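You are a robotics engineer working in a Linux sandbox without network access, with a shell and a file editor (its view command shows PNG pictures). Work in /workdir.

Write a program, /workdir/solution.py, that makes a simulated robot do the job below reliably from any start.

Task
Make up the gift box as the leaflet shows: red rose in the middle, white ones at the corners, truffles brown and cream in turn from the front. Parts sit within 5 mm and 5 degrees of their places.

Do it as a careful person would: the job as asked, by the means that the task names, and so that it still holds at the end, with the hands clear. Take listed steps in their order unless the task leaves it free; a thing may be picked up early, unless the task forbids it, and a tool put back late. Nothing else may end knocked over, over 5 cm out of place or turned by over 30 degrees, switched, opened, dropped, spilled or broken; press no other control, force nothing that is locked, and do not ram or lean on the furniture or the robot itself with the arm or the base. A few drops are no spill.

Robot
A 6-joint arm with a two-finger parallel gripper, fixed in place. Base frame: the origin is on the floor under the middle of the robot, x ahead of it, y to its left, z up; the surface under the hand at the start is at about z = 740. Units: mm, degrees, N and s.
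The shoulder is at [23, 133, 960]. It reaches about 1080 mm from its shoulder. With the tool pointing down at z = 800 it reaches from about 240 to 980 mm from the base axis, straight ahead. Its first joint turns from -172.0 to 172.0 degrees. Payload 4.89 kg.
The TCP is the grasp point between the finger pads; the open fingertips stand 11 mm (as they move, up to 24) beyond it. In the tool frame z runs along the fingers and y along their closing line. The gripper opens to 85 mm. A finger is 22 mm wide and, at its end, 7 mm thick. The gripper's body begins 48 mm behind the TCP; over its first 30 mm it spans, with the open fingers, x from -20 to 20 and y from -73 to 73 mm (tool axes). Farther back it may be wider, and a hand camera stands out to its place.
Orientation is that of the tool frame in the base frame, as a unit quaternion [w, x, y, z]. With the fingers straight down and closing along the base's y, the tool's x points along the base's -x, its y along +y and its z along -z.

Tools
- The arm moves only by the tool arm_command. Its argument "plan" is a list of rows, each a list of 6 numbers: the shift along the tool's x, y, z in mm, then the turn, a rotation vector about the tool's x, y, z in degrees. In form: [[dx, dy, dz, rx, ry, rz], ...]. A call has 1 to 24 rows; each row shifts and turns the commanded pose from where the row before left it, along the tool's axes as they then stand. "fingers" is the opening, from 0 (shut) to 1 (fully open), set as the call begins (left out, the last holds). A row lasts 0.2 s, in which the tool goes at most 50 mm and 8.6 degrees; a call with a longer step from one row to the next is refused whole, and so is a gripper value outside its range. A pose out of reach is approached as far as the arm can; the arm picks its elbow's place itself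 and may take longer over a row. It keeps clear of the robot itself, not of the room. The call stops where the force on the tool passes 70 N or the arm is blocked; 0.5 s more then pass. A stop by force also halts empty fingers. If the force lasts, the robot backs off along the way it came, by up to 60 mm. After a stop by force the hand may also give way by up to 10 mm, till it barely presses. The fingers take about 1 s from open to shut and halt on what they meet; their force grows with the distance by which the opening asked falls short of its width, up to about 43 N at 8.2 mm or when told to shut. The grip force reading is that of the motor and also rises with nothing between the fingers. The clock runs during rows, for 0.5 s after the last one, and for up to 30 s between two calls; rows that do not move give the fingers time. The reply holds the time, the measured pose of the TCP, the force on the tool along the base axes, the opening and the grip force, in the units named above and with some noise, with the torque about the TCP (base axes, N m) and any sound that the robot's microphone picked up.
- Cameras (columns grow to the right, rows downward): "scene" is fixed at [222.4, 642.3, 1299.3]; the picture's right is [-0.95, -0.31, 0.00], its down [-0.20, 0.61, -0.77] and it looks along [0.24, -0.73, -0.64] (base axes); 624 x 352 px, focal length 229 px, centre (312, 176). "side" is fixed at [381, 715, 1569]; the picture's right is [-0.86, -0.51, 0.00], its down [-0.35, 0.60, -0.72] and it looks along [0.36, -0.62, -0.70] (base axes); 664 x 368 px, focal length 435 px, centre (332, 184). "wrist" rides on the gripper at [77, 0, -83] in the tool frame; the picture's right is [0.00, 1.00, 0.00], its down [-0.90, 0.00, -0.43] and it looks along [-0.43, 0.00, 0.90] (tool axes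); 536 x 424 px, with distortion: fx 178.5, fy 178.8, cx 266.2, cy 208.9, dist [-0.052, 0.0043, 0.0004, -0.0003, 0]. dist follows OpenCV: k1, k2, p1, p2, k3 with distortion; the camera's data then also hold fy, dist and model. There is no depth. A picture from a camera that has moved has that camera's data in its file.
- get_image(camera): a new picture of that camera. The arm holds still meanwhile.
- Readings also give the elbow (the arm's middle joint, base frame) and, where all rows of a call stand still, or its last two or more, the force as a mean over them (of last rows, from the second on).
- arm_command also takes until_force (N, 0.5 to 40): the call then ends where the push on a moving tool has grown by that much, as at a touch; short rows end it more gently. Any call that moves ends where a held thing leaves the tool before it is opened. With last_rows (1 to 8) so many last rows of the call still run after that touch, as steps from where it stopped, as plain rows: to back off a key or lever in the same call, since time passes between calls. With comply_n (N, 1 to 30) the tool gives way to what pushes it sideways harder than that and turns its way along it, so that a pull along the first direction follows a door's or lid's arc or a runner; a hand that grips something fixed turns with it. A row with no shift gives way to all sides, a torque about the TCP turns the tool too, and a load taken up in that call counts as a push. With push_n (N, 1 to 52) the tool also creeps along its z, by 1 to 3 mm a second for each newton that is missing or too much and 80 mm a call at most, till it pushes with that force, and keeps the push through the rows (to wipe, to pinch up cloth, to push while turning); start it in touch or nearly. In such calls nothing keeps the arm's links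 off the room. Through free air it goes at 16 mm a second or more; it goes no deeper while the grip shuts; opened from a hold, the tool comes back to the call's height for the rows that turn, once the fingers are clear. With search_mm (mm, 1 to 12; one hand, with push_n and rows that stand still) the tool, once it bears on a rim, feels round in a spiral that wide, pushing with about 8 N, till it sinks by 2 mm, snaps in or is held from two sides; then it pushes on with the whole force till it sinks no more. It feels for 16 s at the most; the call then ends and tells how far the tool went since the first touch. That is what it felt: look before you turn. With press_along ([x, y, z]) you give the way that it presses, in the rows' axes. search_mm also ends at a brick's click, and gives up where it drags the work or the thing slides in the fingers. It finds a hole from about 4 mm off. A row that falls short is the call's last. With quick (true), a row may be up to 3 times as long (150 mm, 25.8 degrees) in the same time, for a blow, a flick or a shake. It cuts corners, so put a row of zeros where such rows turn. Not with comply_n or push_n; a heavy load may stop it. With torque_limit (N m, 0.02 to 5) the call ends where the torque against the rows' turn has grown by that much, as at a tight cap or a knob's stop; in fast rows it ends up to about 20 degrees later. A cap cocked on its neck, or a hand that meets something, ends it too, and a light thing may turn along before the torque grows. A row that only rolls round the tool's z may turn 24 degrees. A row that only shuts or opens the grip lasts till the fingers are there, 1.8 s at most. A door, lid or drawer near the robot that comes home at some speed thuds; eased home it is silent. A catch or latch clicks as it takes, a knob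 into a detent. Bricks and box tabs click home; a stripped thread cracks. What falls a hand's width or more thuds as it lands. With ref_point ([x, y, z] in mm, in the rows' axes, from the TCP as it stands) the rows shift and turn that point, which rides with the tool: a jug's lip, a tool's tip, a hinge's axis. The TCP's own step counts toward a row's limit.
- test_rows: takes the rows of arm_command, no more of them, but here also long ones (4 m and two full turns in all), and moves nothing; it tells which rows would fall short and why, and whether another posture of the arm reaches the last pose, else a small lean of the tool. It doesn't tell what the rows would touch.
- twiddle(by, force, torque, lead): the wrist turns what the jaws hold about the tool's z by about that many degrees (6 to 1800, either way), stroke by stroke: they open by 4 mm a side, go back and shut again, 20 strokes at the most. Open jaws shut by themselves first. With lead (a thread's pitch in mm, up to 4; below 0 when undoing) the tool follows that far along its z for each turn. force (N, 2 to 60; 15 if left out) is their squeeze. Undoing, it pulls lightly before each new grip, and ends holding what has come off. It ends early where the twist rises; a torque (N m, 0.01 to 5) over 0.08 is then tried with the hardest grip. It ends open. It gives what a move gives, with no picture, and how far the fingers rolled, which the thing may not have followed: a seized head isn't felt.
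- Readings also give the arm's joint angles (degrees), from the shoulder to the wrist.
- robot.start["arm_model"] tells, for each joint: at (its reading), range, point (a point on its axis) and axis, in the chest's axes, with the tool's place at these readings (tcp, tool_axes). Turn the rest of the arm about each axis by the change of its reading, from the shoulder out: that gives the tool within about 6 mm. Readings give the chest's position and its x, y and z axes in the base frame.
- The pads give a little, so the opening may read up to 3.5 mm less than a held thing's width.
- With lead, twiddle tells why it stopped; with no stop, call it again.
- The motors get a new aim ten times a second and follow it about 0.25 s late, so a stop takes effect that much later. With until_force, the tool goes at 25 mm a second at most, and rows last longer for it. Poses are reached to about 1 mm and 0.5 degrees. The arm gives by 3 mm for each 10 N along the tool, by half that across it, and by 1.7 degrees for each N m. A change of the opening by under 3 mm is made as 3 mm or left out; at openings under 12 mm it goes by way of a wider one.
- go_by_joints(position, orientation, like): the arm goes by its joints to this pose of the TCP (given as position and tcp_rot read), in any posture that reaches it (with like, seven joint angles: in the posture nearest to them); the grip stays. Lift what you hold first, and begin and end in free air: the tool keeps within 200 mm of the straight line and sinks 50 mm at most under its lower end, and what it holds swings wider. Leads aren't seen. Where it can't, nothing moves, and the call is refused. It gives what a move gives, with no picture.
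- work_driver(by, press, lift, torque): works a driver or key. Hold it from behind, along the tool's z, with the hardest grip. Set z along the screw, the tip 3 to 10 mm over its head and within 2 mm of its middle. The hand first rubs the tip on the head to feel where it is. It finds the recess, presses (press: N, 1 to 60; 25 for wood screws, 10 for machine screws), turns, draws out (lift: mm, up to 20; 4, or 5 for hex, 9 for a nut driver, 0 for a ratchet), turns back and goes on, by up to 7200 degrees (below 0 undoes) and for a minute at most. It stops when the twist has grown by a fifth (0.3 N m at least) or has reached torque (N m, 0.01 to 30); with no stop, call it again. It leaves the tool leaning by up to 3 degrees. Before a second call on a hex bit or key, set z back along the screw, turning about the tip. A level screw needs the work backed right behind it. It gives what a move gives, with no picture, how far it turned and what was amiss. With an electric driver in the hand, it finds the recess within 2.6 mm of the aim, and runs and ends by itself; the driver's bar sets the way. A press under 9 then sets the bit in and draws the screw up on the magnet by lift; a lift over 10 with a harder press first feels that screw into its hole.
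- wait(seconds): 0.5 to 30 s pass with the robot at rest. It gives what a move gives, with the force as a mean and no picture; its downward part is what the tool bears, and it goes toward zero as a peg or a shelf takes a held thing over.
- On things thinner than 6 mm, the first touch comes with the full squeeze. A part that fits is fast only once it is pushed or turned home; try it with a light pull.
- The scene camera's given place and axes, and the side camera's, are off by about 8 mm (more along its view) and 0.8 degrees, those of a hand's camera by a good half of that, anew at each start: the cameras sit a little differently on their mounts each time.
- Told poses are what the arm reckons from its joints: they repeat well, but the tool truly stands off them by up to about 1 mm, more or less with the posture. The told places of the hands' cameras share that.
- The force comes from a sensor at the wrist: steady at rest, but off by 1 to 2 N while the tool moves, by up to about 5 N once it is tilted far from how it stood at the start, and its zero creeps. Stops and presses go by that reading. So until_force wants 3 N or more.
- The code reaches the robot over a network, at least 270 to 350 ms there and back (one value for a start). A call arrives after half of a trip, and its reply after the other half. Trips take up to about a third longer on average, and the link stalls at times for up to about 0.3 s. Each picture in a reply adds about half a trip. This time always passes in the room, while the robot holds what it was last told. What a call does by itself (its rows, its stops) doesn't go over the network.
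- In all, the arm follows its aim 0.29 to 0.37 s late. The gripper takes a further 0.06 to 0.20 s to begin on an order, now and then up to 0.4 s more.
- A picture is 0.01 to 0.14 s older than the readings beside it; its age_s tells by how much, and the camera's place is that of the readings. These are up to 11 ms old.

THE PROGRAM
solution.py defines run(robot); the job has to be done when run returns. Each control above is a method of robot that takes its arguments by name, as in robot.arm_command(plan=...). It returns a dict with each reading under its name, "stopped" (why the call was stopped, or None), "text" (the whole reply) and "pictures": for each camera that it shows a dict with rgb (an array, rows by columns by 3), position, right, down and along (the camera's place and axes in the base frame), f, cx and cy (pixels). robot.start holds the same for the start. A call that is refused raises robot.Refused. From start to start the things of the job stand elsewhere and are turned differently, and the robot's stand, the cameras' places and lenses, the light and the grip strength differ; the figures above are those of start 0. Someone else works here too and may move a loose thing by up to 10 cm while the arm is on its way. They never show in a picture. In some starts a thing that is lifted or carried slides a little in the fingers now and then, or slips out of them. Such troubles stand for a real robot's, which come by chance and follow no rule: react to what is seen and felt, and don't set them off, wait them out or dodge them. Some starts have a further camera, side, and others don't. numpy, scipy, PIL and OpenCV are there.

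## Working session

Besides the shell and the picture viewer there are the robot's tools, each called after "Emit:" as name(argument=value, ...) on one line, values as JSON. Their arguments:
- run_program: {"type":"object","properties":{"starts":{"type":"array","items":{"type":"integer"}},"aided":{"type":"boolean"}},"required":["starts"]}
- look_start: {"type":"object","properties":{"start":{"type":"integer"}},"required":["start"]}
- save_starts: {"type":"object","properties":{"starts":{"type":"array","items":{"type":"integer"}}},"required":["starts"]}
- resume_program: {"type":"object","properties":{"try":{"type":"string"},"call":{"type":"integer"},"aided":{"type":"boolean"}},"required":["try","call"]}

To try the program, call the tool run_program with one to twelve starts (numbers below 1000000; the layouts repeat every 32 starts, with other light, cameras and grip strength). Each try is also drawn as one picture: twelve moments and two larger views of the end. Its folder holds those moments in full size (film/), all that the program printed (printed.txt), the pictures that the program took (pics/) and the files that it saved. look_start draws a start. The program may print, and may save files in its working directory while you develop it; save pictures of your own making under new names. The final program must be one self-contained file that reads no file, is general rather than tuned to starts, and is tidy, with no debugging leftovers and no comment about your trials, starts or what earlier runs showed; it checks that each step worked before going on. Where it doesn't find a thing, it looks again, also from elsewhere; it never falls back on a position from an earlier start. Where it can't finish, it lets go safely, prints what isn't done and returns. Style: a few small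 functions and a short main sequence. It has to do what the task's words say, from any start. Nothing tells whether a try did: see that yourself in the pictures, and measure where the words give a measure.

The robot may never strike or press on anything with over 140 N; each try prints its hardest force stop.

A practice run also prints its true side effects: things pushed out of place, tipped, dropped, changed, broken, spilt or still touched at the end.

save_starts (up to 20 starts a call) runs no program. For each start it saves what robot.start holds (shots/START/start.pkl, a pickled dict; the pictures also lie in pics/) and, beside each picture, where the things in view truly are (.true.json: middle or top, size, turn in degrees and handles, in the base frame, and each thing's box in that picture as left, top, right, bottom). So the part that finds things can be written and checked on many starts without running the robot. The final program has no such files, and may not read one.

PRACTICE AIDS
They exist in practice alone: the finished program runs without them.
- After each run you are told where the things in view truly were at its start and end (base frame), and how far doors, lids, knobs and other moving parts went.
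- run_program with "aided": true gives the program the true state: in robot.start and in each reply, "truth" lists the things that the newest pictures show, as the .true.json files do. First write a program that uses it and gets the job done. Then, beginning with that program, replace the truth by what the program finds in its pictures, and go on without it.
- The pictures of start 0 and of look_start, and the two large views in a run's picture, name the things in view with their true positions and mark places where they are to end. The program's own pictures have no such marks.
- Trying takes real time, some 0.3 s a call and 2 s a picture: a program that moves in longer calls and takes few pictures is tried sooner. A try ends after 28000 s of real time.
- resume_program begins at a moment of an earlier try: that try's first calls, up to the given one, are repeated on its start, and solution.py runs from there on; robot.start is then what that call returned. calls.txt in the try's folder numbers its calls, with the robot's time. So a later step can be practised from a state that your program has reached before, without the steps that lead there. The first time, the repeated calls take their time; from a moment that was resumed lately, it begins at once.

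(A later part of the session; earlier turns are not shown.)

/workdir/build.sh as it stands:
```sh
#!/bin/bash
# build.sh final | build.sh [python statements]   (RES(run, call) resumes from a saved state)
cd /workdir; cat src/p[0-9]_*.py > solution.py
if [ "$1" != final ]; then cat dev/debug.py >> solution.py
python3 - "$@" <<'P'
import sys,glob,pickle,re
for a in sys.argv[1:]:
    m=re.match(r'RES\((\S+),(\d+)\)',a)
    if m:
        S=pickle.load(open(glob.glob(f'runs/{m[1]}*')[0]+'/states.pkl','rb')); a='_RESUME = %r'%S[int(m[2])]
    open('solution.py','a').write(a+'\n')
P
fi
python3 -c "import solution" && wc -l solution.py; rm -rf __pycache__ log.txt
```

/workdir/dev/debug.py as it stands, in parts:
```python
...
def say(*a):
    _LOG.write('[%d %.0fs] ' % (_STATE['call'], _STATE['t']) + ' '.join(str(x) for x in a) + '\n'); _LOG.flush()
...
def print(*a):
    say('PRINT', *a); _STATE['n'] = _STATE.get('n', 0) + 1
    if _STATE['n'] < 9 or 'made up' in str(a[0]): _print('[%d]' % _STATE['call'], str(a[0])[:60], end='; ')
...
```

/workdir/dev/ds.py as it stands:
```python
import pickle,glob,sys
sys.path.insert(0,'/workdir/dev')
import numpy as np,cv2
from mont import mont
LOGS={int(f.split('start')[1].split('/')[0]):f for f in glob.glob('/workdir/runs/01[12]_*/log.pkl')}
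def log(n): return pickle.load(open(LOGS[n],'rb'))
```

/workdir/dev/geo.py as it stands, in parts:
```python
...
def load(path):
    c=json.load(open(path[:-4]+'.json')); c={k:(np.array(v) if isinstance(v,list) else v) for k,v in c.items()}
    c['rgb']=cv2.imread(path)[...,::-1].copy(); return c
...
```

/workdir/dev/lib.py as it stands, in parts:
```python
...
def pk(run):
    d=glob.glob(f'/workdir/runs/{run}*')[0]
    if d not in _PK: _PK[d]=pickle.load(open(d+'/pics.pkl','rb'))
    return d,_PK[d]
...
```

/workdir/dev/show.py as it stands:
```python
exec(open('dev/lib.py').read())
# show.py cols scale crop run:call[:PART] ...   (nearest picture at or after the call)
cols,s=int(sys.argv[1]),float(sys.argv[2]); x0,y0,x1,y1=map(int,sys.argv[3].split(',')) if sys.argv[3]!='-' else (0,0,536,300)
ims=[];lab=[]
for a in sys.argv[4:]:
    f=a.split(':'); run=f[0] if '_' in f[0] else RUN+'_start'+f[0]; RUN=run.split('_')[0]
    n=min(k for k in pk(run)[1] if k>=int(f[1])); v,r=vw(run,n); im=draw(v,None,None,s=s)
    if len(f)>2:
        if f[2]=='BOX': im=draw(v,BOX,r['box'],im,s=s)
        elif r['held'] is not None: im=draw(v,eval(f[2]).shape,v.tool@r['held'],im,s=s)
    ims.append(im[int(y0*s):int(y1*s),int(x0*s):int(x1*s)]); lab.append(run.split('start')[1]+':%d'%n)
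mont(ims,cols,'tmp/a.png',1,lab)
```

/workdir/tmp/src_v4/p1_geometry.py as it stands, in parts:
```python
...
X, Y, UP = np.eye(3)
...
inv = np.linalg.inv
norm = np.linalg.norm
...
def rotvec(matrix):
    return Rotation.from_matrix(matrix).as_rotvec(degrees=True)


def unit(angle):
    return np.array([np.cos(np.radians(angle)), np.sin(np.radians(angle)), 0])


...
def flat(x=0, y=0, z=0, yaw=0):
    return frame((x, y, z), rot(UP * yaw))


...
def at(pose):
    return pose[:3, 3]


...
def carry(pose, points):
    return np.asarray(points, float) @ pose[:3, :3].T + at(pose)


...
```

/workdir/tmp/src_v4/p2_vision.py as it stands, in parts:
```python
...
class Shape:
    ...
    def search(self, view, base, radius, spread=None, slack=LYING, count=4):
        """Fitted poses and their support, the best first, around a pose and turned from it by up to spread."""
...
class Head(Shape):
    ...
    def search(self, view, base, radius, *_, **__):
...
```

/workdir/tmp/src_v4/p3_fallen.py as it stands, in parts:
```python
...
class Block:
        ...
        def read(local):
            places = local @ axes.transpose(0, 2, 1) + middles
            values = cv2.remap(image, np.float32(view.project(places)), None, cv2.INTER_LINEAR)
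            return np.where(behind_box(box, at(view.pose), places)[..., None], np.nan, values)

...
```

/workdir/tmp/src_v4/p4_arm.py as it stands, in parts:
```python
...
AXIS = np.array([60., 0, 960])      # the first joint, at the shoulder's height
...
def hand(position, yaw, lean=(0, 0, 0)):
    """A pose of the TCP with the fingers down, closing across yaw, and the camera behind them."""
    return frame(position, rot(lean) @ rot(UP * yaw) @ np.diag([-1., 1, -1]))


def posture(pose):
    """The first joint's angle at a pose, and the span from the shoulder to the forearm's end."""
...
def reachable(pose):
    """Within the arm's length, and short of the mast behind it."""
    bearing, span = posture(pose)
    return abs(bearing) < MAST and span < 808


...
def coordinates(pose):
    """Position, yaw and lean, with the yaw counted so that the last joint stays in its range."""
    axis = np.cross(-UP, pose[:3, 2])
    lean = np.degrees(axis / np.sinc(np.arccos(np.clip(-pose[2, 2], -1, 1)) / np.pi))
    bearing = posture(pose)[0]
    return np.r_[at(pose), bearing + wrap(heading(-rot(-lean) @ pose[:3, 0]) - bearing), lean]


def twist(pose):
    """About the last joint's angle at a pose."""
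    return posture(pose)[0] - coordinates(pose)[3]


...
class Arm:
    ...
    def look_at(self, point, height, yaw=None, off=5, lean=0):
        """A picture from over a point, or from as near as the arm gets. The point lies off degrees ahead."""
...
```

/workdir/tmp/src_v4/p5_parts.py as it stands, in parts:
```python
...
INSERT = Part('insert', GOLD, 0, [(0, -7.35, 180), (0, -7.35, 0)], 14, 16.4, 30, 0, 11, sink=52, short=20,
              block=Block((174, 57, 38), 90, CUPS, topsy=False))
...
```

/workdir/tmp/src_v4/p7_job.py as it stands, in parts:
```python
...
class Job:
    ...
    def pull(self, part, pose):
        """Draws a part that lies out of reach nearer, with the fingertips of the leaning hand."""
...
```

```bash
cd /workdir; python3 dev/show.py 3 1 0,0,536,424 032_start126:704 126:714 126:740 126:757 126:787 126:791; cat dev/lib.py | head -40
```

```text
import sys,glob,pickle,time
sys.path.insert(0,'/workdir/dev')
for f in sorted(glob.glob('/workdir/src/p[0-9]_*.py')): exec(compile(open(f).read(),f,'exec'))
from ds import LOGS,log,mont
np.set_printoptions(precision=2,suppress=True,linewidth=160)
def tpose(t): return flat(*t['centre'][:2],t['foot_top_z'][0],t['yaw'])
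def draw(view,shape,pose,im=None,s=2,col=(0,255,255)):
    if im is None: im=cv2.resize(view.rgb[...,::-1].clip(0,255).astype(np.uint8),None,fx=s,fy=s,interpolation=cv2.INTER_CUBIC)
    if shape is None: return im
    t=Trace(view,shape,pose,1.5); P=carry(pose,t.points); ok=(abs(t.misfit(pose))<1)&(t.strength>.5)
    for u,o,se in zip(view.project(P),ok,t.seen): cv2.circle(im,tuple(((u+.5)*s-.5).round().astype(int)),1,col if o else (0,0,255) if se else (255,0,0),-1)
    return im
import json
def old(run,pic,gap=30):
    f=glob.glob(f'/workdir/runs/{run}_*/pics/{pic:03d}_wrist.png')[0]; c=json.load(open(f[:-4]+'.json')); c['rgb']=cv2.imread(f)[...,::-1].copy(); c['dist']=np.array(c['dist'])
    v=View(c,np.eye(4),gap,nudge(np.load('/workdir/tmp/m0.npy')))
    C=frame([77,0,-83],np.array([[0,1,0],[-.903,0,-.43],[-.43,0,.903]]).T); v.tool=v.told@inv(C); return v
def rect(v,plane,r,g=.2,grid=10,crop=None):
    rgb,_=v.top_view(plane,r,g); im=np.ascontiguousarray(rgb[::-1,:,::-1].clip(0,255).astype(np.uint8)); c=im.shape[0]//2
    for x in range(-200,201,grid):
        for y in range(-200,201,grid): cv2.drawMarker(im,(int(round(c+x/g)),int(round(c-y/g))),(0,0,255) if x==0 or y==0 else (255,0,0),0,4)
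    return im if crop is None else im[c-int(crop/g):c+int(crop/g)]
_PK={}
def pk(run):
    d=glob.glob(f'/workdir/runs/{run}*')[0]
    if d not in _PK: _PK[d]=pickle.load(open(d+'/pics.pkl','rb'))
    return d,_PK[d]
def vw(run,n):
    d,P=pk(run); r=P[n]; f=sorted(glob.glob(f'{d}/pics/*_wrist.png'),key=lambda f:int(f.split('/')[-1].split('_')[0]))[1+list(P).index(n)]; c=json.load(open(f[:-4]+'.json')); c['rgb']=cv2.imread(f)[...,::-1].copy(); c['dist']=np.array(c['dist'])
    return View(c,r['tool'],r['gap'],r['mount']),r
```

View /workdir/tmp/a.png

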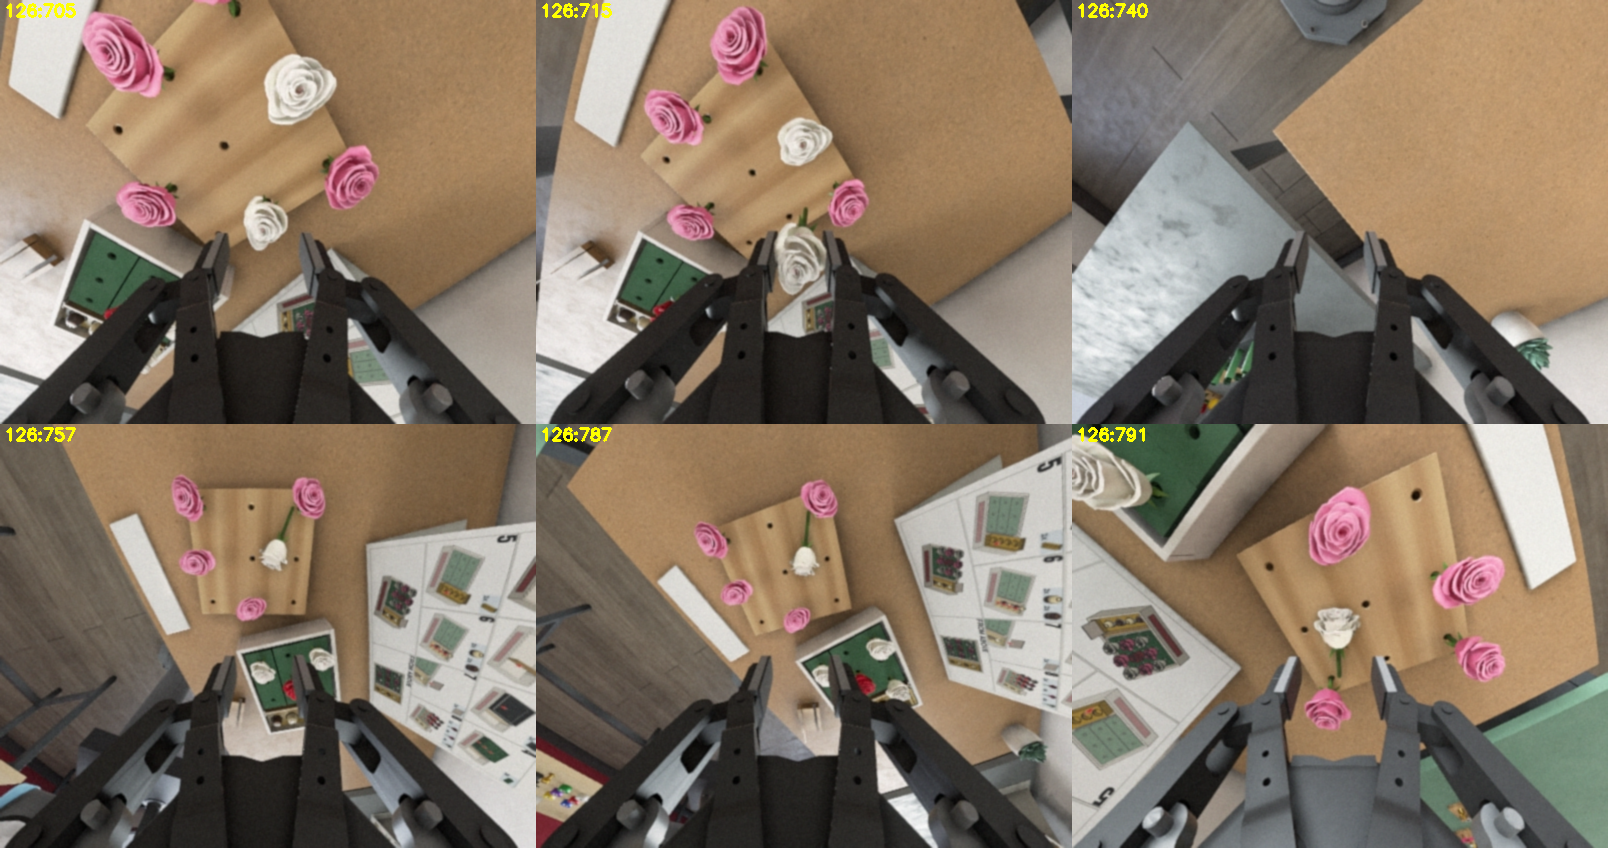

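```bash
cd /workdir; python3 dev/show.py 3 3 180,150,360,330 032_start126:715 126:718 126:724; grep -n "grip 29.5" runs/032_start1*/log.txt | awk '{print $(NF-4), $(NF-3)}' | sort | tr '\n' ';'; sed -n 18,66p runs/032_start126/log.txt | cut -c1-170 | grep -v "  fit\|search"
```

```text
32.4 f14.0;32.7 f7.7;32.8 f10.7;32.8 f10.7;32.8 f12.3;32.8 f14.3;32.8 f14.9;32.8 f7.3;32.8 f9.0;32.8 f9.8;33.1 f11.7;33.1 f6.2;33.2 f10.2;33.2 f11.3;33.2 f12.4;33.2 f12.9;33.2 f13.2;33.2 f7.9;33.2 f8.1;33.2 f8.4;33.3 f10.9;33.3 f7.9;33.5 f15.3;33.6 f11.0;33.6 f11.6;33.6 f12.2;33.6 f13.3;33.6 f5.8;33.6 f6.7;33.6 f6.8;33.9 f11.6;33.9 f12.3;33.9 f12.7;34.0 f10.3;34.0 f10.4;34.0 f14.7;34.3 f8.0;34.3 f8.1;34.3 f8.3;34.3 f8.7;34.3 f8.9;34.4 f10.3;34.4 f10.6;34.4 f10.8;34.5 f14.0;[38 96s] PRINT divider: inj d 0.51
[40 99s]    grip 0.0 -> 0.0 f31.7 F[0.0, -0.2, -0.5]
[52 118s]   hunt divider [ 573.9 -287.6  839.6] -> (596.0 -322.2 785.2 y167.9 t85.0) [([595.0, -323.0, 786.0], 94)]
[52 118s]   stands_ready divider (596.0 -322.2 785.2 y167.9 t85.0) -> False 
[52 118s] LIFT divider (596.0 -322.2 785.2 y167.9 t85.0)
[53 129s]    grip 74.0 -> 74.1 f0.1 F[0.4, -0.4, 0.7]
[53 129s]    lean goal (645.6 -332.9 826.4 y167.9 t23.6) tw -25
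[56 139s]    grip 40.0 -> 50.1 f33.4 F[-0.7, -0.7, 1.5]
[57 141s] SET_DOWN divider
[59 151s]    STOP stopped in row 22: the force on the tool changed by as much   [792.1, -301.2, 821.5] [0.1, -0.6, 1.0] [0.09, -0.03, 0.02] 50.1
[60 153s]    grip 60.1 -> 60.3 f0.0 F[0.1, -0.7, 0.3]
[63 157s]    grip 0.0 -> 0.0 f29.4 F[-0.1, -0.2, -0.1]
[75 178s]   hunt divider [ 792.9 -270.1  808.8] -> (793.5 -272.3 803.3 y-89.8 t85.8) [([792.0, -272.0, 803.0], 90)]
[75 178s]   stands_ready divider (793.5 -272.3 803.3 y-89.8 t85.8) -> False 
[75 178s] LIFT divider (793.5 -272.3 803.3 y-89.8 t85.8)
[76 191s]    grip 80.0 -> 80.1 f0.0 F[0.2, -0.5, 0.2]
[76 191s]    lean goal (736.0 -272.7 850.9 y90.2 t60.0) tw 45
[79 201s]    grip 0.0 -> 6.3 f38.7 F[0.9, 1.0, 2.0]
[80 203s] SET_DOWN divider
[83 216s]    STOP stopped in row 19: the force on the tool changed by as much   [683.8, -297.4, 812.0] [-0.4, 0.5, -0.1] [-0.13, -0.07, 0.01] 6.0
[84 218s]    grip 16.0 -> 15.9 f0.1 F[-0.1, 0.3, 0.0]
[87 222s]    grip 0.0 -> 0.0 f32.2 F[0.4, 0.1, -0.4]
[99 241s]   hunt divider [ 684.7 -296.3  787.3] -> (684.0 -297.3 773.3 y-134.8 t1.2) [([683.0, -298.0, 773.0], 0)]
[101 253s]   plan_grip divider wood(683.4 -296.6 748.0 y135.3)1.00 -> [(683.4 -296.6 797.3 y-134.7) (683.4 -296.6 748.0 y-44.7)] 
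[101 253s]   stands_ready divider (684.0 -297.3 773.3 y-134.8 t1.2) -> True 
[105 261s]   plan_grip divider wood(138.2 -694.6 746.0 y45.0)1.00 -> [(138.2 -694.6 795.3 y135.0) (138.2 -694.6 746.0 y-135.0)] 
[106 264s]    grip 20.0 -> 20.1 f0.1 F[0.0, 0.0, -0.2]
[108 266s] PRINT divider: the divider is no longer there
[114 277s]   plan_grip divider wood(683.3 -297.1 748.0 y135.3)1.00 -> [(683.3 -297.1 797.3 y-134.7) (683.3 -297.1 748.0 y-44.7)] 
[115 279s]    grip 20.0 -> 20.1 f0.0 F[-0.1, 0.1, 0.2]
[120 292s]   enter (683.8 -296.9 797.3 y-134.8) 25 -> -1.14 
[121 294s]    grip 0.0 -> 6.0 f38.4 F[-0.7, 0.0, -0.5]
[122 296s]    STOP stopped in row 6: the held thing left the tool; the commande  [683.4, -298.7, 861.8] [-0.6, 0.5, -0.2] [-0.1, -0.11, 0.02] 0.0
[122 296s] PRINT divider: the part slipped out of the fingers
[124 298s]    grip 0.0 -> 0.0 f32.6 F[0.2, -0.3, -0.2]
[136 317s]   hunt divider [ 684.1 -297.9  812.9] -> (683.4 -296.2 773.1 y44.8 t1.5) [([682.0, -297.0, 773.0], 0)]
```

View /workdir/tmp/a.png

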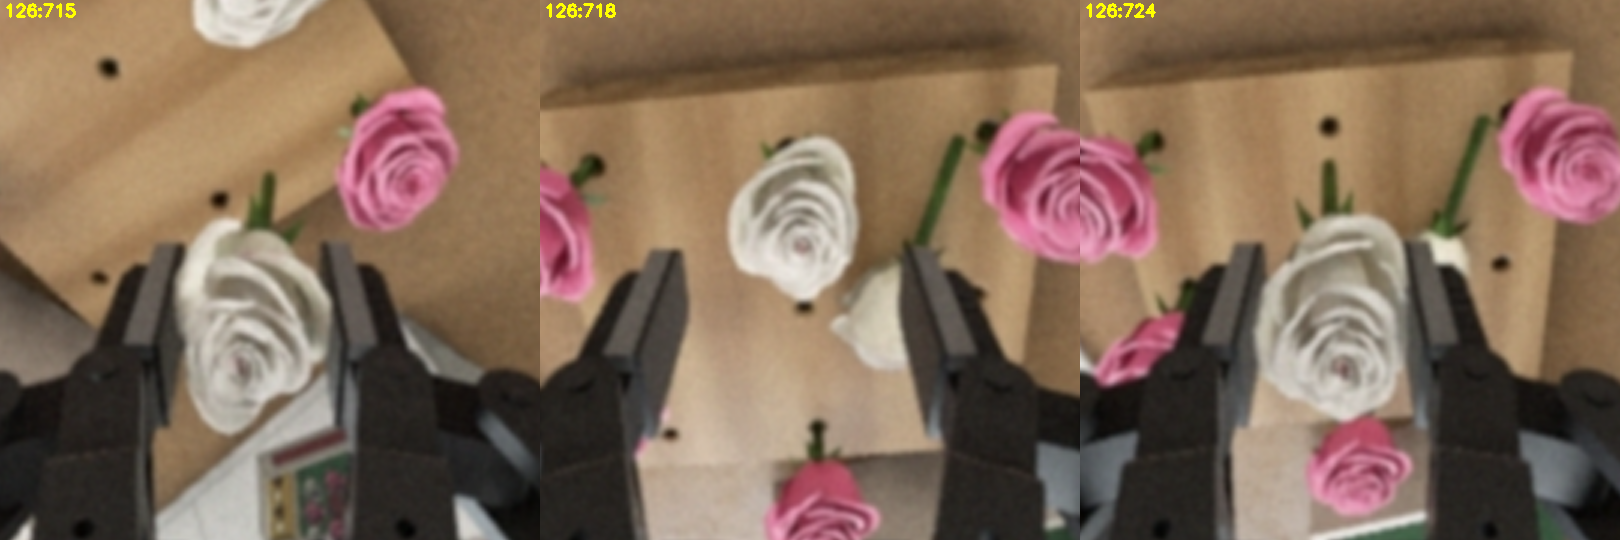

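```bash
cd /workdir; for d in runs/0[12]*_start* runs/03*_start*; do [ -f $d/log.txt ] || continue; n=$(grep -c "INSTALL" $d/log.txt); s=$(grep "PRINT.*slipped\|left the tool" $d/log.txt | sed 's/PRINT //; s/: the part slipped out of the fingers//; s/ *STOP.*left the tool.*/L/; s/ [0-9]*s\]/]/' | tr '\n' ' '); [ -n "$s" ] && echo "${d#runs/} n=$n $s"; done; echo; for d in runs/*_start*; do [ -f $d/log.txt ] && grep -c "grip 29.5" $d/log.txt; done | paste -sd+ | bc; for d in runs/*_start*; do [ -f $d/log.txt ] && grep -c "grip 21.0" $d/log.txt; done | paste -sd+ | bc
```

```text
015_start33 n=5 [185]L 
016_start32 n=20 [59]L [59] the part slipped out of the fingers [589]L [589] the part slipped out of the fingers [667]L [667] the part slipped out of the fingers 
016_start33 n=20 [385]L [385] the part slipped out of the fingers [430]L [430] the part slipped out of the fingers [588]L [588] the part slipped out of the fingers [649]L [649] the part slipped out of the fingers 
016_start35 n=20 [103]L [103] the part slipped out of the fingers [756]L [756] the part slipped out of the fingers 
016_start36 n=12 [35]L [35] the part slipped out of the fingers [100]L [100] the part slipped out of the fingers [248]L [248] the part slipped out of the fingers [263]L [263] the part slipped out of the fingers 
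016_start37 n=20 [454]L [454] the part slipped out of the fingers [768]L [768] the part slipped out of the fingers 
016_start38 n=7 [96]L [96] the part slipped out of the fingers [210]L [210] the part slipped out of the fingers [259]L [259] SKIP the part slipped out of the fingers [278]L [278] SKIP the part slipped out of the fingers 
018_start39 n=20 [364]L 
018_start44 n=3 [239]L [239] the part slipped out of the fingers 
018_start46 n=3 [158]L [158] the part slipped out of the fingers 
020_start43 n=20 [515]L 
020_start46 n=16 [304]L [304] the part slipped out of the fingers 
022_start43 n=0 [101]L 
023_start44 n=4 [35]L [35] the part slipped out of the fingers [216]L [219] the part slipped out of the fingers 
023_start48 n=4 [40]L [40] the part slipped out of the fingers 
023_start51 n=4 [121]L [121] the part slipped out of the fingers [157]L 
024_start43 n=0 [145]L [280]L [286]L [292]L [402]L [548]L [673]L [699]L 
025_start43 n=0 [152]L [291]L 
028_start68 n=1 [241]L [260]L [279]L [355]L [396]L [396] the part slipped out of the fingers [504]L [504] the part slipped out of the fingers 
028_start69 n=1 [39] the part slipped out of the fingers [40]L 
028_start70 n=1 [55]L [55] the part slipped out of the fingers [73]L [73] the part slipped out of the fingers 
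029_start85 n=12 [291]L [291] the part slipped out of the fingers 
029_start93 n=15 [111]L [111] the part slipped out of the fingers 
029_start94 n=2 [154]L [154] the part slipped out of the fingers 
029_start98 n=1 [57]L [240]L 
032_start123 n=20 [131]L [131] divider 
032_start126 n=20 [122]L [122] divider [713] white rose 
032_start136 n=20 [37]L [37] divider 
bash: bc: command not found
bash: bc: command not found
```

```bash
cd /workdir; for d in runs/016* runs/018* runs/020* runs/023* runs/029* runs/032*; do awk -v d=${d#runs/} '/INSTALL/{p=$4" "$5} /left the tool/{printf "%s %s %s gap %s; ", d, $1, p, $NF}' $d/log.txt; done | fold -w 220; echo; for d in runs/01[6-9]* runs/02* runs/03*; do [ -f $d/log.txt ] && grep -h "grip 29.5\|grip 21.0" $d/log.txt | awk '{print $4}'; done | sort | uniq -c; grep -h -B3 "left the tool" runs/016_start32/log.txt | cut -c1-150 | tail -9
```

```text
016_start32 [59 liner  gap 0.0; 016_start32 [589 pink rose gap 34.1; 016_start32 [667 pink rose gap 35.2; 016_start33 [385 white rose gap 34.4; 016_start33 [430 white rose gap 34.7; 016_start33 [588 pink rose gap 36.4; 0
16_start33 [649 pink rose gap 34.4; 016_start35 [103 foam bar gap 44.1; 016_start35 [756 pink rose gap 33.9; 016_start36 [35 divider  gap 0.0; 016_start36 [100 foam bar gap 44.1; 016_start36 [248 insert  gap 0.0; 016_sta
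rt36 [263 insert  gap 0.0; 016_start37 [454 white rose gap 34.0; 016_start37 [768 pink rose gap 34.0; 016_start38 [96 liner  gap 0.0; 016_start38 [210 foam bar gap 42.4; 016_start38 [259 foam bar gap 43.6; 016_start38 [2
78 foam bar gap 42.8; 018_start39 [364 white rose gap 34.9; 018_start44 [239 foam bar gap 44.6; 018_start46 [158 foam bar gap 43.6; 020_start43 [515 pink rose gap 35.2; 020_start46 [304 red rose gap 34.4; 023_start44 [35
 divider  gap 0.0; 023_start44 [216 foam bar gap 34.6; 023_start48 [40 divider  gap 0.0; 023_start51 [121 foam bar gap 44.4; 023_start51 [157 foam bar gap 35.6; 029_start85 [291 foam bar gap 44.0; 029_start93 [111 divide
r  gap 0.0; 029_start94 [154 liner  gap 0.0; 029_start98 [57 divider  gap 41.1; 029_start98 [240 divider  gap 39.5; 032_start123 [131 divider  gap 0.0; 032_start126 [122 divider  gap 0.0; 032_start136 [37 divider  gap 0.
0; 
     48 21.0
     63 29.5
[586 1074s]    grip 43.0 -> 43.6 f0.1 F[-0.8, -0.2, 0.4]
[587 1076s]    grip 40.0 -> 40.5 f0.1 F[-1.0, -0.4, 0.5]
[588 1078s]    grip 37.0 -> 37.6 f0.0 F[-0.9, -0.2, 0.4]
[589 1080s]    STOP stopped in row 1: the held thing left the tool; the commande  [683.4, 415.1, 837.8] [-0.9, -0.2, 0.7] [0.01, -0.13, -0.01] 34.1
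--
[664 1211s]    grip 43.0 -> 43.1 f0.2 F[-0.4, 0.0, 1.0]
[665 1213s]    grip 40.0 -> 40.5 f0.0 F[-0.5, -0.3, 1.1]
[666 1215s]    grip 37.0 -> 37.2 f0.0 F[-0.2, -0.4, 0.9]
[667 1216s]    STOP stopped in row 1: the held thing left the tool; the commande  [832.5, 469.2, 837.5] [-0.3, -0.2, 1.2] [0.04, -0.03, 0.01] 35.2
```

```bash
cd /workdir; cat > tmp/t9.py <<'P'
exec(open('dev/lib.py').read())
d,P=pk('032_start120'); T=P[29]['tool']; print(coordinates(T),posture(T),twist(T))
S=pickle.loads(pickle.load(open(d+'/states.pkl','rb'))[29])
print([(i,at(p).round().tolist(),round(q,2)) for i,p,q in S['loose'] if i==2])
class R:
    start=dict(position=at(T),tcp_rot=np.roll(Rotation.from_matrix(T[:3,:3]).as_quat(),1),finger_gap=85,grasp_force=0)
a=Arm(R)
def go(*g,**k):
    for p in g: print(coordinates(p),posture(p),twist(p))
a.go=go; a.look=lambda:None
s=sorted([(i,p,q) for i,p,q in S['loose'] if i==2],key=lambda s:(-min(s[2],.75),norm(at(s[1]))))[0]
a.look_at(carry(s[1],UP*50),194)
P
python3 tmp/t9.py; cat runs/032_start120/printed.txt | head -3 | cut -c1-200
```

```text
[ -77.94 -815.7  1047.93 -195.17    0.17    0.44   -0.  ] (np.float64(-108.7801984429299), np.float64(789.080187187151)) 86.39393969773522
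[(2, [721.0, -571.0, 746.0], np.float64(0.64)), (2, [594.0, -475.0, 746.0], np.float64(0.61)), (2, [283.0, -398.0, 746.0], np.float64(0.9)), (2, [-257.0, -777.0, 746.0], np.float64(0.63))]
[ -77.94 -815.7  1047.93 -195.17    0.17    0.44   -0.  ] (np.float64(-108.7801984429299), np.float64(789.080187187151)) 86.39393969773522
[  43.11 -459.72 1047.93 -195.17    0.17    0.44   -0.  ] (np.float64(-108.7801984429299), np.float64(474.35102431773277)) 86.39393969773522
[ 225.39 -381.86  965.   -195.17    0.     -0.      0.  ] (np.float64(-85.36570087633567), np.float64(383.9637355536059)) 109.80843726432943
[ 225.39 -381.86  907.26 -195.17    0.     -0.      0.  ] (np.float64(-85.36570087633567), np.float64(349.62718479120684)) 109.80843726432943
[30] divider: the arm fell short of its goal; [31] divider: the arm fell short of its goal; [32] divider: the arm fell short of its goal; [33] divider: the arm fell short of its goal; [34] divider: th
```

View /workdir/runs/032_start120/film.png

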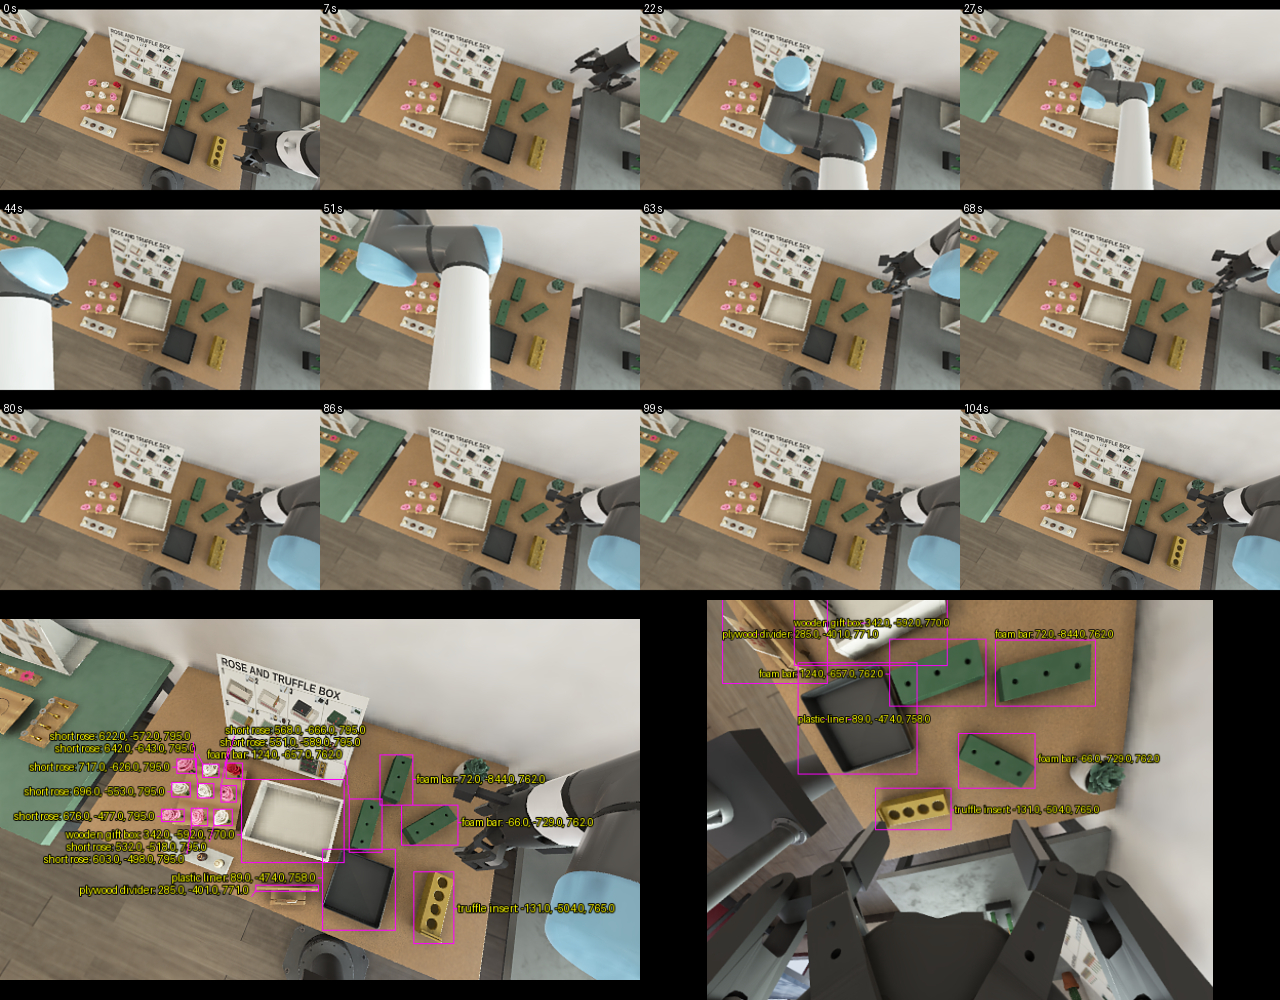

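```bash
cd /workdir; cat > tmp/exp.py <<'P'
def run(robot):
    arm = Arm(robot)
    def test(*goals):
        marks, path = [coordinates(p) for p in (arm.pose, *goals)], [arm.pose]
        for a, b in zip(marks, marks[1:]):
            count = 24 // len(goals)
            path += [hand(q[:3], q[3], q[4:]) for q in np.linspace(a, b, count + 1)[1:]]
        rows = [np.r_[at(d), rotvec(d[:3, :3])].tolist() for d in (inv(a) @ b for a, b in zip(path, path[1:]))]
        r = robot.test_rows(plan=rows)
        return r, path
    say(robot.start['text'])
    r, path = test(hand([43, -460, 1048], -195))
    say({k: v for k, v in r.items()})
    def pose(bearing, r, z):
        return hand(AXIS * [1, 1, 0] + r * unit(bearing) + 134 * unit(bearing + 90) + UP * z, bearing)
    for z in (820, 965, 1050):
        for r in (300, 400, 500, 600, 700, 800):
            res, path = test(pose(-95, 800, 1000), pose(-85, r, z), pose(-125, r, z))
            say(z, r, res['text'][:330].replace('\n', ' '))
P
./build.sh "$(cat tmp/exp.py)"
```

```text
1381 solution.py
```

Emit:
resume_program(try="032_start120", call=29)

```text
start 120: the program ran to its end; ended at 76 s after 19 calls; force stops 0; side effects: none; picture: runs/033_start120/film.png
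truly, at the start (base frame, mm): wooden gift box middle [342.0, -592.0, 770.0], turned -175.0 degrees; plywood divider middle [285.0, -401.0, 771.0], turned -71.0 degrees; plastic liner middle [89.0, -474.0, 758.0], turned 180.0 degrees; foam bar middle [124.0, -657.0, 762.0], turned -89.0 degrees; foam bar middle [72.0, -844.0, 762.0], turned 88.0 degrees; foam bar middle [-66.0, -729.0, 762.0], turned -131.0 degrees; short rose middle [696.0, -553.0, 795.0], turned -165.0 degrees; short rose middle [717.0, -626.0, 795.0], turned -125.0 degrees; short rose middle [532.0, -518.0, 795.0], turned -85.0 degrees; short rose middle [551.0, -589.0, 795.0], turned -45.0 degrees; short rose middle [568.0, -666.0, 795.0], turned -5.0 degrees; short rose middle [676.0, -477.0, 795.0], turned 35.0 degrees; short rose middle [642.0, -643.0, 795.0], turned 75.0 degrees; short rose middle [603.0, -498.0, 795.0], turned 115.0 degrees; short rose middle [622.0, -572.0, 795.0], turned 155.0 degrees; truffle insert middle [-131.0, -504.0, 765.0], turned -3.0 degrees
truly, at the end (base frame, mm): wooden gift box middle [342.0, -592.0, 770.0], turned -175.0 degrees; plywood divider middle [285.0, -401.0, 771.0], turned -71.0 degrees; plastic liner middle [89.0, -474.0, 758.0], turned 180.0 degrees; foam bar middle [124.0, -657.0, 762.0], turned -89.0 degrees; foam bar middle [72.0, -844.0, 762.0], turned 88.0 degrees; foam bar middle [-66.0, -729.0, 762.0], turned -131.0 degrees; short rose middle [696.0, -553.0, 795.0], turned -165.0 degrees; short rose middle [717.0, -626.0, 795.0], turned -125.0 degrees; short rose middle [532.0, -518.0, 795.0], turned -85.0 degrees; short rose middle [551.0, -589.0, 795.0], turned -45.0 degrees; short rose middle [568.0, -666.0, 795.0], turned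 -5.0 degrees; short rose middle [676.0, -477.0, 795.0], turned 35.0 degrees; short rose middle [642.0, -643.0, 795.0], turned 75.0 degrees; short rose middle [603.0, -498.0, 795.0], turned 115.0 degrees; short rose middle [622.0, -572.0, 795.0], turned 155.0 degrees; truffle insert middle [-131.0, -504.0, 765.0], turned -3.0 degrees
```

```bash
cd /workdir; cut -c1-700 $(ls -d runs/033*)/log.txt | head -40
```

```text
[0 0s] taken
[0 0s] {'stopped': None, 'text': "would fall short: row 12, 13, 14, 15, 16, 17, 18, 19, 20, 21, 22, 23, 24 (row 12: the arm would meet the robot's body; short by 15.0 mm and 0.0 degrees; another posture of the arm reaches the last pose)", 'would fall short': "row 12, 13, 14, 15, 16, 17, 18, 19, 20, 21, 22, 23, 24 (row 12: the arm would meet the robot's body; short by 15.0 mm and 0.0 degrees; another posture of the arm reaches the last pose)", 'pictures': {}}
[0 0s] 820 300 would fall short: row 21, 22, 23, 24 (row 21: the arm would meet the robot's body; short by 8.0 mm and 1.0 degrees; no clear posture reaches the last pose from here; it does with the tool turned by [17.0, 25.0, 0.0] degrees about the base axes)
[0 0s] 820 400 would fall short: row 21, 22, 23, 24 (row 21: the arm would meet the robot's body; short by 29.0 mm and 4.0 degrees; no clear posture reaches the last pose from here; it does with the tool turned by [17.0, 25.0, 0.0] degrees about the base axes)
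[0 0s] 820 500 would fall short: row 22, 23, 24 (row 22: the arm would meet the robot's body; short by 40.0 mm and 5.0 degrees; no clear posture reaches the last pose from here)
[0 0s] 820 600 would fall short: row 21, 22, 23, 24 (row 21: the arm would meet the robot's body; short by 14.0 mm and 1.0 degrees; no clear posture reaches the last pose from here)
[0 0s] 820 700 would fall short: row 22, 23, 24 (row 22: the arm would meet the robot's body; short by 23.0 mm and 2.0 degrees; no clear posture reaches the last pose from here; it does with the tool turned by [15.0, 3.0, 0.0] degrees about the base axes)
[0 0s] 820 800 every row is in reach
[0 0s] 965 300 would fall short: row 21, 22, 23, 24 (row 21: the arm would meet the robot's body; short by 11.0 mm and 2.0 degrees; no clear posture reaches the last pose from here; it does with the tool turned by [17.0, 25.0, 0.0] degrees about the base axes)
[0 0s] 965 400 would fall short: row 20, 21, 22, 23, 24 (row 20: the arm would meet the robot's body; short by 3.0 mm and 0.0 degrees; no clear posture reaches the last pose from here; it does with the tool turned by [17.0, 25.0, 0.0] degrees about the base axes)
[0 0s] 965 500 would fall short: row 22, 23, 24 (row 22: the arm would meet the robot's body; short by 14.0 mm and 2.0 degrees; no clear posture reaches the last pose from here; it does with the tool turned by [17.0, 25.0, 0.0] degrees about the base axes)
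[0 0s] 965 600 would fall short: row 22, 23, 24 (row 22: the arm would meet the robot's body; short by 50.0 mm and 4.0 degrees; no clear posture reaches the last pose from here)
[0 0s] 965 700 would fall short: row 21, 22, 23, 24 (row 21: the arm would meet the robot's body; short by 6.0 mm and 1.0 degrees; no clear posture reaches the last pose from here; it does with the tool turned by [30.0, 5.0, 0.0] degrees about the base axes)
[0 0s] 965 800 would fall short: row 23, 24 (row 23: the arm would meet the robot's body; short by 61.0 mm and 4.0 degrees; no clear posture reaches the last pose from here; it does with the tool turned by [9.0, 12.0, 0.0] degrees about the base axes)
[0 0s] 1050 300 would fall short: row 21, 22, 23, 24 (row 21: the arm would meet the robot's body; short by 11.0 mm and 2.0 degrees; no clear posture reaches the last pose from here; it does with the tool turned by [17.0, 25.0, 0.0] degrees about the base axes)
[0 0s] 1050 400 would fall short: row 20, 21, 22, 23, 24 (row 20: the arm would meet the robot's body; short by 5.0 mm and 1.0 degrees; no clear posture reaches the last pose from here; it does with the tool turned by [17.0, 25.0, 0.0] degrees about the base axes)
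[0 0s] 1050 500 would fall short: row 22, 23, 24 (row 22: the arm would meet the robot's body; short by 14.0 mm and 2.0 degrees; no clear posture reaches the last pose from here; it does with the tool turned by [17.0, 25.0, 0.0] degrees about the base axes)
[0 0s] 1050 600 would fall short: row 22, 23, 24 (row 22: the arm would meet the robot's body; short by 19.0 mm and 2.0 degrees; no clear posture reaches the last pose from here)
[0 0s] 1050 700 would fall short: row 21, 22, 23, 24 (row 21: the arm would meet the robot's body; short by 18.0 mm and 1.0 degrees; no clear posture reaches the last pose from here; it does with the tool turned by [5.0, -30.0, 0.0] degrees about the base axes)
[0 0s] 1050 800 would fall short: row 22, 23, 24 (row 22: the arm would meet the robot's body; short by 10.0 mm and 1.0 degrees; no clear posture reaches the last pose from here)
```

```bash
cd /workdir; cat > tmp/exp.py <<'P'
def run(robot):
    import re
    arm = Arm(robot)
    def pose(bearing, r, z):
        return hand(AXIS * [1, 1, 0] + r * unit(bearing) + 134 * unit(bearing + 90) + UP * z, bearing - 60)
    for z in (690, 740, 820, 900, 965, 1050):
        out = []
        for r in range(300, 801, 50):
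            path = [arm.pose, pose(-90, 790, 1000), pose(-90, r, z)] + [pose(-100 - i, r, z) for i in range(22)]
            rows = [np.r_[at(d), rotvec(d[:3, :3])].tolist() for d in (inv(a) @ b for a, b in zip(path, path[1:]))]
            t = robot.test_rows(plan=rows)['text']
            m = re.search(r'\(row (\d+): (.{30})', t)
            out.append('%d:%s' % (r, (str(97 + int(m[1]) - 1) + ('' if 'meet' in m[2] else '?')) if m else 'ok'))
        say(z, *out)
P
./build.sh "$(cat tmp/exp.py)"
```

```text
1376 solution.py
```

Emit:
resume_program(try="032_start120", call=29)

```text
start 120: the program ran to its end; ended at 94 s after 66 calls; force stops 0; side effects: none; picture: runs/034_start120/film.png
truly, at the start (base frame, mm): wooden gift box middle [342.0, -592.0, 770.0], turned -175.0 degrees; plywood divider middle [285.0, -401.0, 771.0], turned -71.0 degrees; plastic liner middle [89.0, -474.0, 758.0], turned 180.0 degrees; foam bar middle [124.0, -657.0, 762.0], turned -89.0 degrees; foam bar middle [72.0, -844.0, 762.0], turned 88.0 degrees; foam bar middle [-66.0, -729.0, 762.0], turned -131.0 degrees; short rose middle [696.0, -553.0, 795.0], turned -165.0 degrees; short rose middle [717.0, -626.0, 795.0], turned -125.0 degrees; short rose middle [532.0, -518.0, 795.0], turned -85.0 degrees; short rose middle [551.0, -589.0, 795.0], turned -45.0 degrees; short rose middle [568.0, -666.0, 795.0], turned -5.0 degrees; short rose middle [676.0, -477.0, 795.0], turned 35.0 degrees; short rose middle [642.0, -643.0, 795.0], turned 75.0 degrees; short rose middle [603.0, -498.0, 795.0], turned 115.0 degrees; short rose middle [622.0, -572.0, 795.0], turned 155.0 degrees; truffle insert middle [-131.0, -504.0, 765.0], turned -3.0 degrees
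truly, at the end (base frame, mm): wooden gift box middle [342.0, -592.0, 770.0], turned -175.0 degrees; plywood divider middle [285.0, -401.0, 771.0], turned -71.0 degrees; plastic liner middle [89.0, -474.0, 758.0], turned 180.0 degrees; foam bar middle [124.0, -657.0, 762.0], turned -89.0 degrees; foam bar middle [72.0, -844.0, 762.0], turned 88.0 degrees; foam bar middle [-66.0, -729.0, 762.0], turned -131.0 degrees; short rose middle [696.0, -553.0, 795.0], turned -165.0 degrees; short rose middle [717.0, -626.0, 795.0], turned -125.0 degrees; short rose middle [532.0, -518.0, 795.0], turned -85.0 degrees; short rose middle [551.0, -589.0, 795.0], turned -45.0 degrees; short rose middle [568.0, -666.0, 795.0], turned -5.0 degrees; short rose middle [676.0, -477.0, 795.0], turned 35.0 degrees; short rose middle [642.0, -643.0, 795.0], turned 75.0 degrees; short rose middle [603.0, -498.0, 795.0], turned 115.0 degrees; short rose middle [622.0, -572.0, 795.0], turned 155.0 degrees; truffle insert middle [-131.0, -504.0, 765.0], turned -3.0 degrees
```

```bash
cd /workdir; cut -c1-700 $(ls -d runs/034*)/log.txt | head -40
```

```text
[0 0s] 690 300:106 350:108 400:110 450:112 500:115 550:117 600:120 650:ok 700:ok 750:ok 800:ok
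[0 0s] 740 300:106 350:107 400:109 450:108 500:110 550:113 600:115 650:118 700:ok 750:ok 800:ok
[0 0s] 820 300:108 350:106 400:111 450:114 500:109 550:109 600:111 650:113 700:116 750:ok 800:ok
[0 0s] 900 300:109 350:106 400:109 450:114 500:114 550:109 600:109 650:111 700:113 750:117 800:ok
[0 0s] 965 300:109 350:106 400:108 450:114 500:114 550:114 600:108 650:110 700:112 750:115 800:ok
[0 0s] 1050 300:109 350:106 400:107 450:114 500:114 550:114 600:109 650:109 700:111 750:114 800:ok
```

```bash
cd /workdir; cat > tmp/t9.py <<'P'
exec(open('dev/lib.py').read())
import json
class A:
    def grip(s,*a): pass
    def travel(s,p): print('   from',coordinates(p).round(), np.round(posture(p)), reachable(p), round(twist(p)))
    def go(s,*g,**k):
        for p in g: print('   go',coordinates(p).round(), np.round(posture(p)), reachable(p), round(twist(p)))
    def lower(s,*a,**k): return 13.5
j=Job.__new__(Job); j.arm=A()
for MAST in (109,107,106):
    print(MAST); 
    try: j.pull(INSERT, flat(-131,-504,740,-3+90))
    except Trouble as t: print(t)
P
python3 tmp/t9.py; grep -n "PULL" runs/0[23]*/log.txt | cut -c1-120 | tail -20; ls shots | head -3; ls shots/24
```

```text
109
   from [ -97. -517.  876.   45.   15.   39.   -0.] [-104.  471.] True -149
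   go [-134. -503.  822.   45.   15.   39.   -0.] [-108.  448.] True -154
   go [-134. -503.  796.   45.   15.   39.   -0.] [-108.  446.] True -154
   go [ -69. -527.  796.   45.   15.   39.   -0.] [-101.  472.] True -146
   go [ -41. -538.  876.   45.   15.   39.   -0.] [-98. 498.] True -144
107
   from [ -96. -517.  875.   45.   16.   43.   -0.] [-103.  474.] True -148
   go [-133. -503.  821.   45.   16.   43.   -0.] [-107.  451.] True -152
   go [-133. -503.  795.   45.   16.   43.   -0.] [-107.  450.] True -152
   go [ -68. -528.  795.   45.   16.   43.   -0.] [-100.  478.] True -145
   go [ -40. -539.  875.   45.   16.   43.   -0.] [-97. 503.] True -142
106
   from [ -95. -518.  874.   45.   18.   47.   -0.] [-101.  478.] True -147
   go [-132. -504.  820.   45.   18.   47.   -0.] [-106.  455.] True -151
   go [-132. -504.  794.   45.   18.   47.   -0.] [-106.  454.] True -151
   go [ -67. -528.  794.   45.   18.   47.   -0.] [-99. 484.] True -144
   go [ -39. -539.  874.   45.   18.   47.   -0.] [-96. 508.] True -141
runs/023_start54/log.txt:79:[115 259s] PULL foam bar (944.8 -391.8 740.0 y33.9)
runs/029_start104/log.txt:147:[264 612s] PULL foam bar (386.9 -949.6 740.0 y-40.8)
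runs/029_start104/log.txt:154:[275 638s] PULL foam bar (369.2 -896.2 740.0 y-41.8)
runs/029_start92/log.txt:145:[272 645s] PULL foam bar (917.1 -338.1 740.0 y2.5)
runs/029_start92/log.txt:167:[306 720s] PULL foam bar (963.5 -425.4 740.0 y-3.9)
runs/029_start92/log.txt:174:[317 746s] PULL foam bar (912.5 -400.3 740.0 y-5.1)
runs/029_start92/log.txt:220:[398 944s] PULL insert (772.2 -572.3 740.0 y78.8)
runs/029_start93/log.txt:123:[227 496s] PULL foam bar (1006.0 -233.1 740.0 y4.2)
runs/029_start93/log.txt:145:[258 566s] PULL foam bar (1017.3 -433.6 740.0 y60.3)
runs/029_start93/log.txt:152:[269 592s] PULL foam bar (969.6 -411.6 740.0 y47.3)
runs/029_start93/log.txt:159:[279 612s] PULL foam bar (913.2 -371.5 740.0 y41.9)
runs/032_start125/log.txt:123:[231 549s] PULL foam bar (1006.1 -233.4 740.0 y4.0)
runs/032_start125/log.txt:169:[317 762s] PULL foam bar (1016.8 -434.3 740.0 y60.1)
runs/032_start125/log.txt:176:[328 789s] PULL foam bar (967.6 -412.0 740.0 y62.8)
runs/032_start125/log.txt:183:[338 808s] PULL foam bar (903.8 -379.8 740.0 y62.1)
runs/032_start126/log.txt:425:[799 1836s] PULL white rose (514.3 -859.6 745.0 y46.8)
runs/032_start130/log.txt:135:[246 569s] PULL foam bar (1014.6 -376.7 740.0 y-57.6)
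runs/032_start130/log.txt:143:[259 598s] PULL foam bar (962.6 -355.2 740.0 y-58.3)
runs/032_start136/log.txt:158:[294 722s] PULL foam bar (386.0 -949.9 740.0 y-40.9)
runs/032_start136/log.txt:165:[305 747s] PULL foam bar (366.7 -895.9 740.0 y-41.9)
0
1
10
pics
start.pkl
```

```bash
cd /workdir; sed -i 's/flat(-131,-504,740,-3+90)/flat(-131,-504,740,-3)/' tmp/t9.py; python3 tmp/t9.py; python3 dev/show.py 3 1 0,0,536,424 032_start126:103 126:105 126:108; sed -n 43,51p runs/032_start126/log.txt | cut -c1-200;  sed -n 82,90p runs/032_start126/log.txt | cut -c1-200
```

```text
109
   from [-119. -509.  874.   45.   18.   47.   -0.] [-104.  467.] True -149
   go [-156. -494.  820.   45.   18.   47.   -0.] [-108.  446.] True -154
   go [-156. -494.  794.   45.   18.   47.   -0.] [-108.  446.] True -154
   go [ -91. -519.  794.   45.   18.   47.   -0.] [-101.  472.] True -146
   go [ -63. -530.  874.   45.   18.   47.   -0.] [-98. 495.] True -144
107
   from [-118. -509.  872.   45.   19.   50.   -0.] [-103.  470.] True -148
   go [-155. -495.  818.   45.   19.   50.   -0.] [-107.  449.] True -152
   go [-155. -495.  792.   45.   19.   50.   -0.] [-107.  450.] True -152
   go [ -90. -520.  792.   45.   19.   50.   -0.] [-100.  478.] True -145
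   go [ -62. -530.  872.   45.   19.   50.   -0.] [-97. 500.] True -142
106
   from [ -95. -518.  874.   45.   18.   47.   -0.] [-101.  478.] True -147
   go [-132. -504.  820.   45.   18.   47.   -0.] [-106.  455.] True -151
   go [-132. -504.  794.   45.   18.   47.   -0.] [-106.  454.] True -151
   go [ -67. -528.  794.   45.   18.   47.   -0.] [-99. 484.] True -144
   go [ -39. -539.  874.   45.   18.   47.   -0.] [-96. 508.] True -141
[99 241s]   hunt divider [ 684.7 -296.3  787.3] -> (684.0 -297.3 773.3 y-134.8 t1.2) [([683.0, -298.0, 773.0], 0)]
[101 253s]     search wood [[(683.4 -296.6 748.0 y135.3) 0.91] [(656.6 -323.9 748.0 y135.4) 0.46] [(692.5 -287.5 748.0 y135.3) 0.44]]
[101 253s]   plan_grip divider wood(683.4 -296.6 748.0 y135.3)1.00 -> [(683.4 -296.6 797.3 y-134.7) (683.4 -296.6 748.0 y-44.7)] 
[101 253s]   stands_ready divider (684.0 -297.3 773.3 y-134.8 t1.2) -> True 
[103 259s]     search wood [[(143.5 -696.2 746.0 y44.8) 0.47] [(124.4 -677.0 746.0 y44.9) 0.42] [(133.7 -686.4 746.0 y44.9) 0.39]]
[105 261s]     search wood [[(138.2 -694.6 746.0 y45.0) 0.80] [(125.8 -682.7 746.0 y45.4) 0.72] [(113.7 -670.0 746.0 y44.8) 0.67]]
[105 261s]   plan_grip divider wood(138.2 -694.6 746.0 y45.0)1.00 -> [(138.2 -694.6 795.3 y135.0) (138.2 -694.6 746.0 y-135.0)] 
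[106 264s]    grip 20.0 -> 20.1 f0.1 F[0.0, 0.0, -0.2]
[108 266s]     fit wood by (0.5 1.4 0.0 y-0.2) 0.54
[159 374s]     fit wood by (-0.2 0.1 -0.5 y0.1 t1.9) 1.00
[159 374s]     fit wood by (-0.6 -0.3 0.0 y0.0) 1.00
[159 374s]   see_built v divider [4. 4. 0. 0. 0. 4.] -> True (55.4 -0.3 8.0 y0.0)
[159 374s] INSTALL liner
[161 378s]     search black [[(397.8 -420.0 740.0 y-134.5) 0.94] [(393.6 -420.4 740.0 y-44.4) 0.52] [(380.3 -402.7 740.0 y-134.6) 0.44]]
[161 378s]   plan_grip liner black(397.8 -420.0 740.0 y-134.5)1.00 -> [(339.9 -479.0 783.3 y135.5) (397.8 -420.0 740.0 y-134.5)] 
[162 380s]    grip 20.0 -> 20.1 f0.1 F[0.1, 0.7, 0.1]
[164 383s]     fit black by (1.6 -0.0 0.0 y-0.3) 0.05
[164 383s] PRINT liner: the liner is no longer there
```

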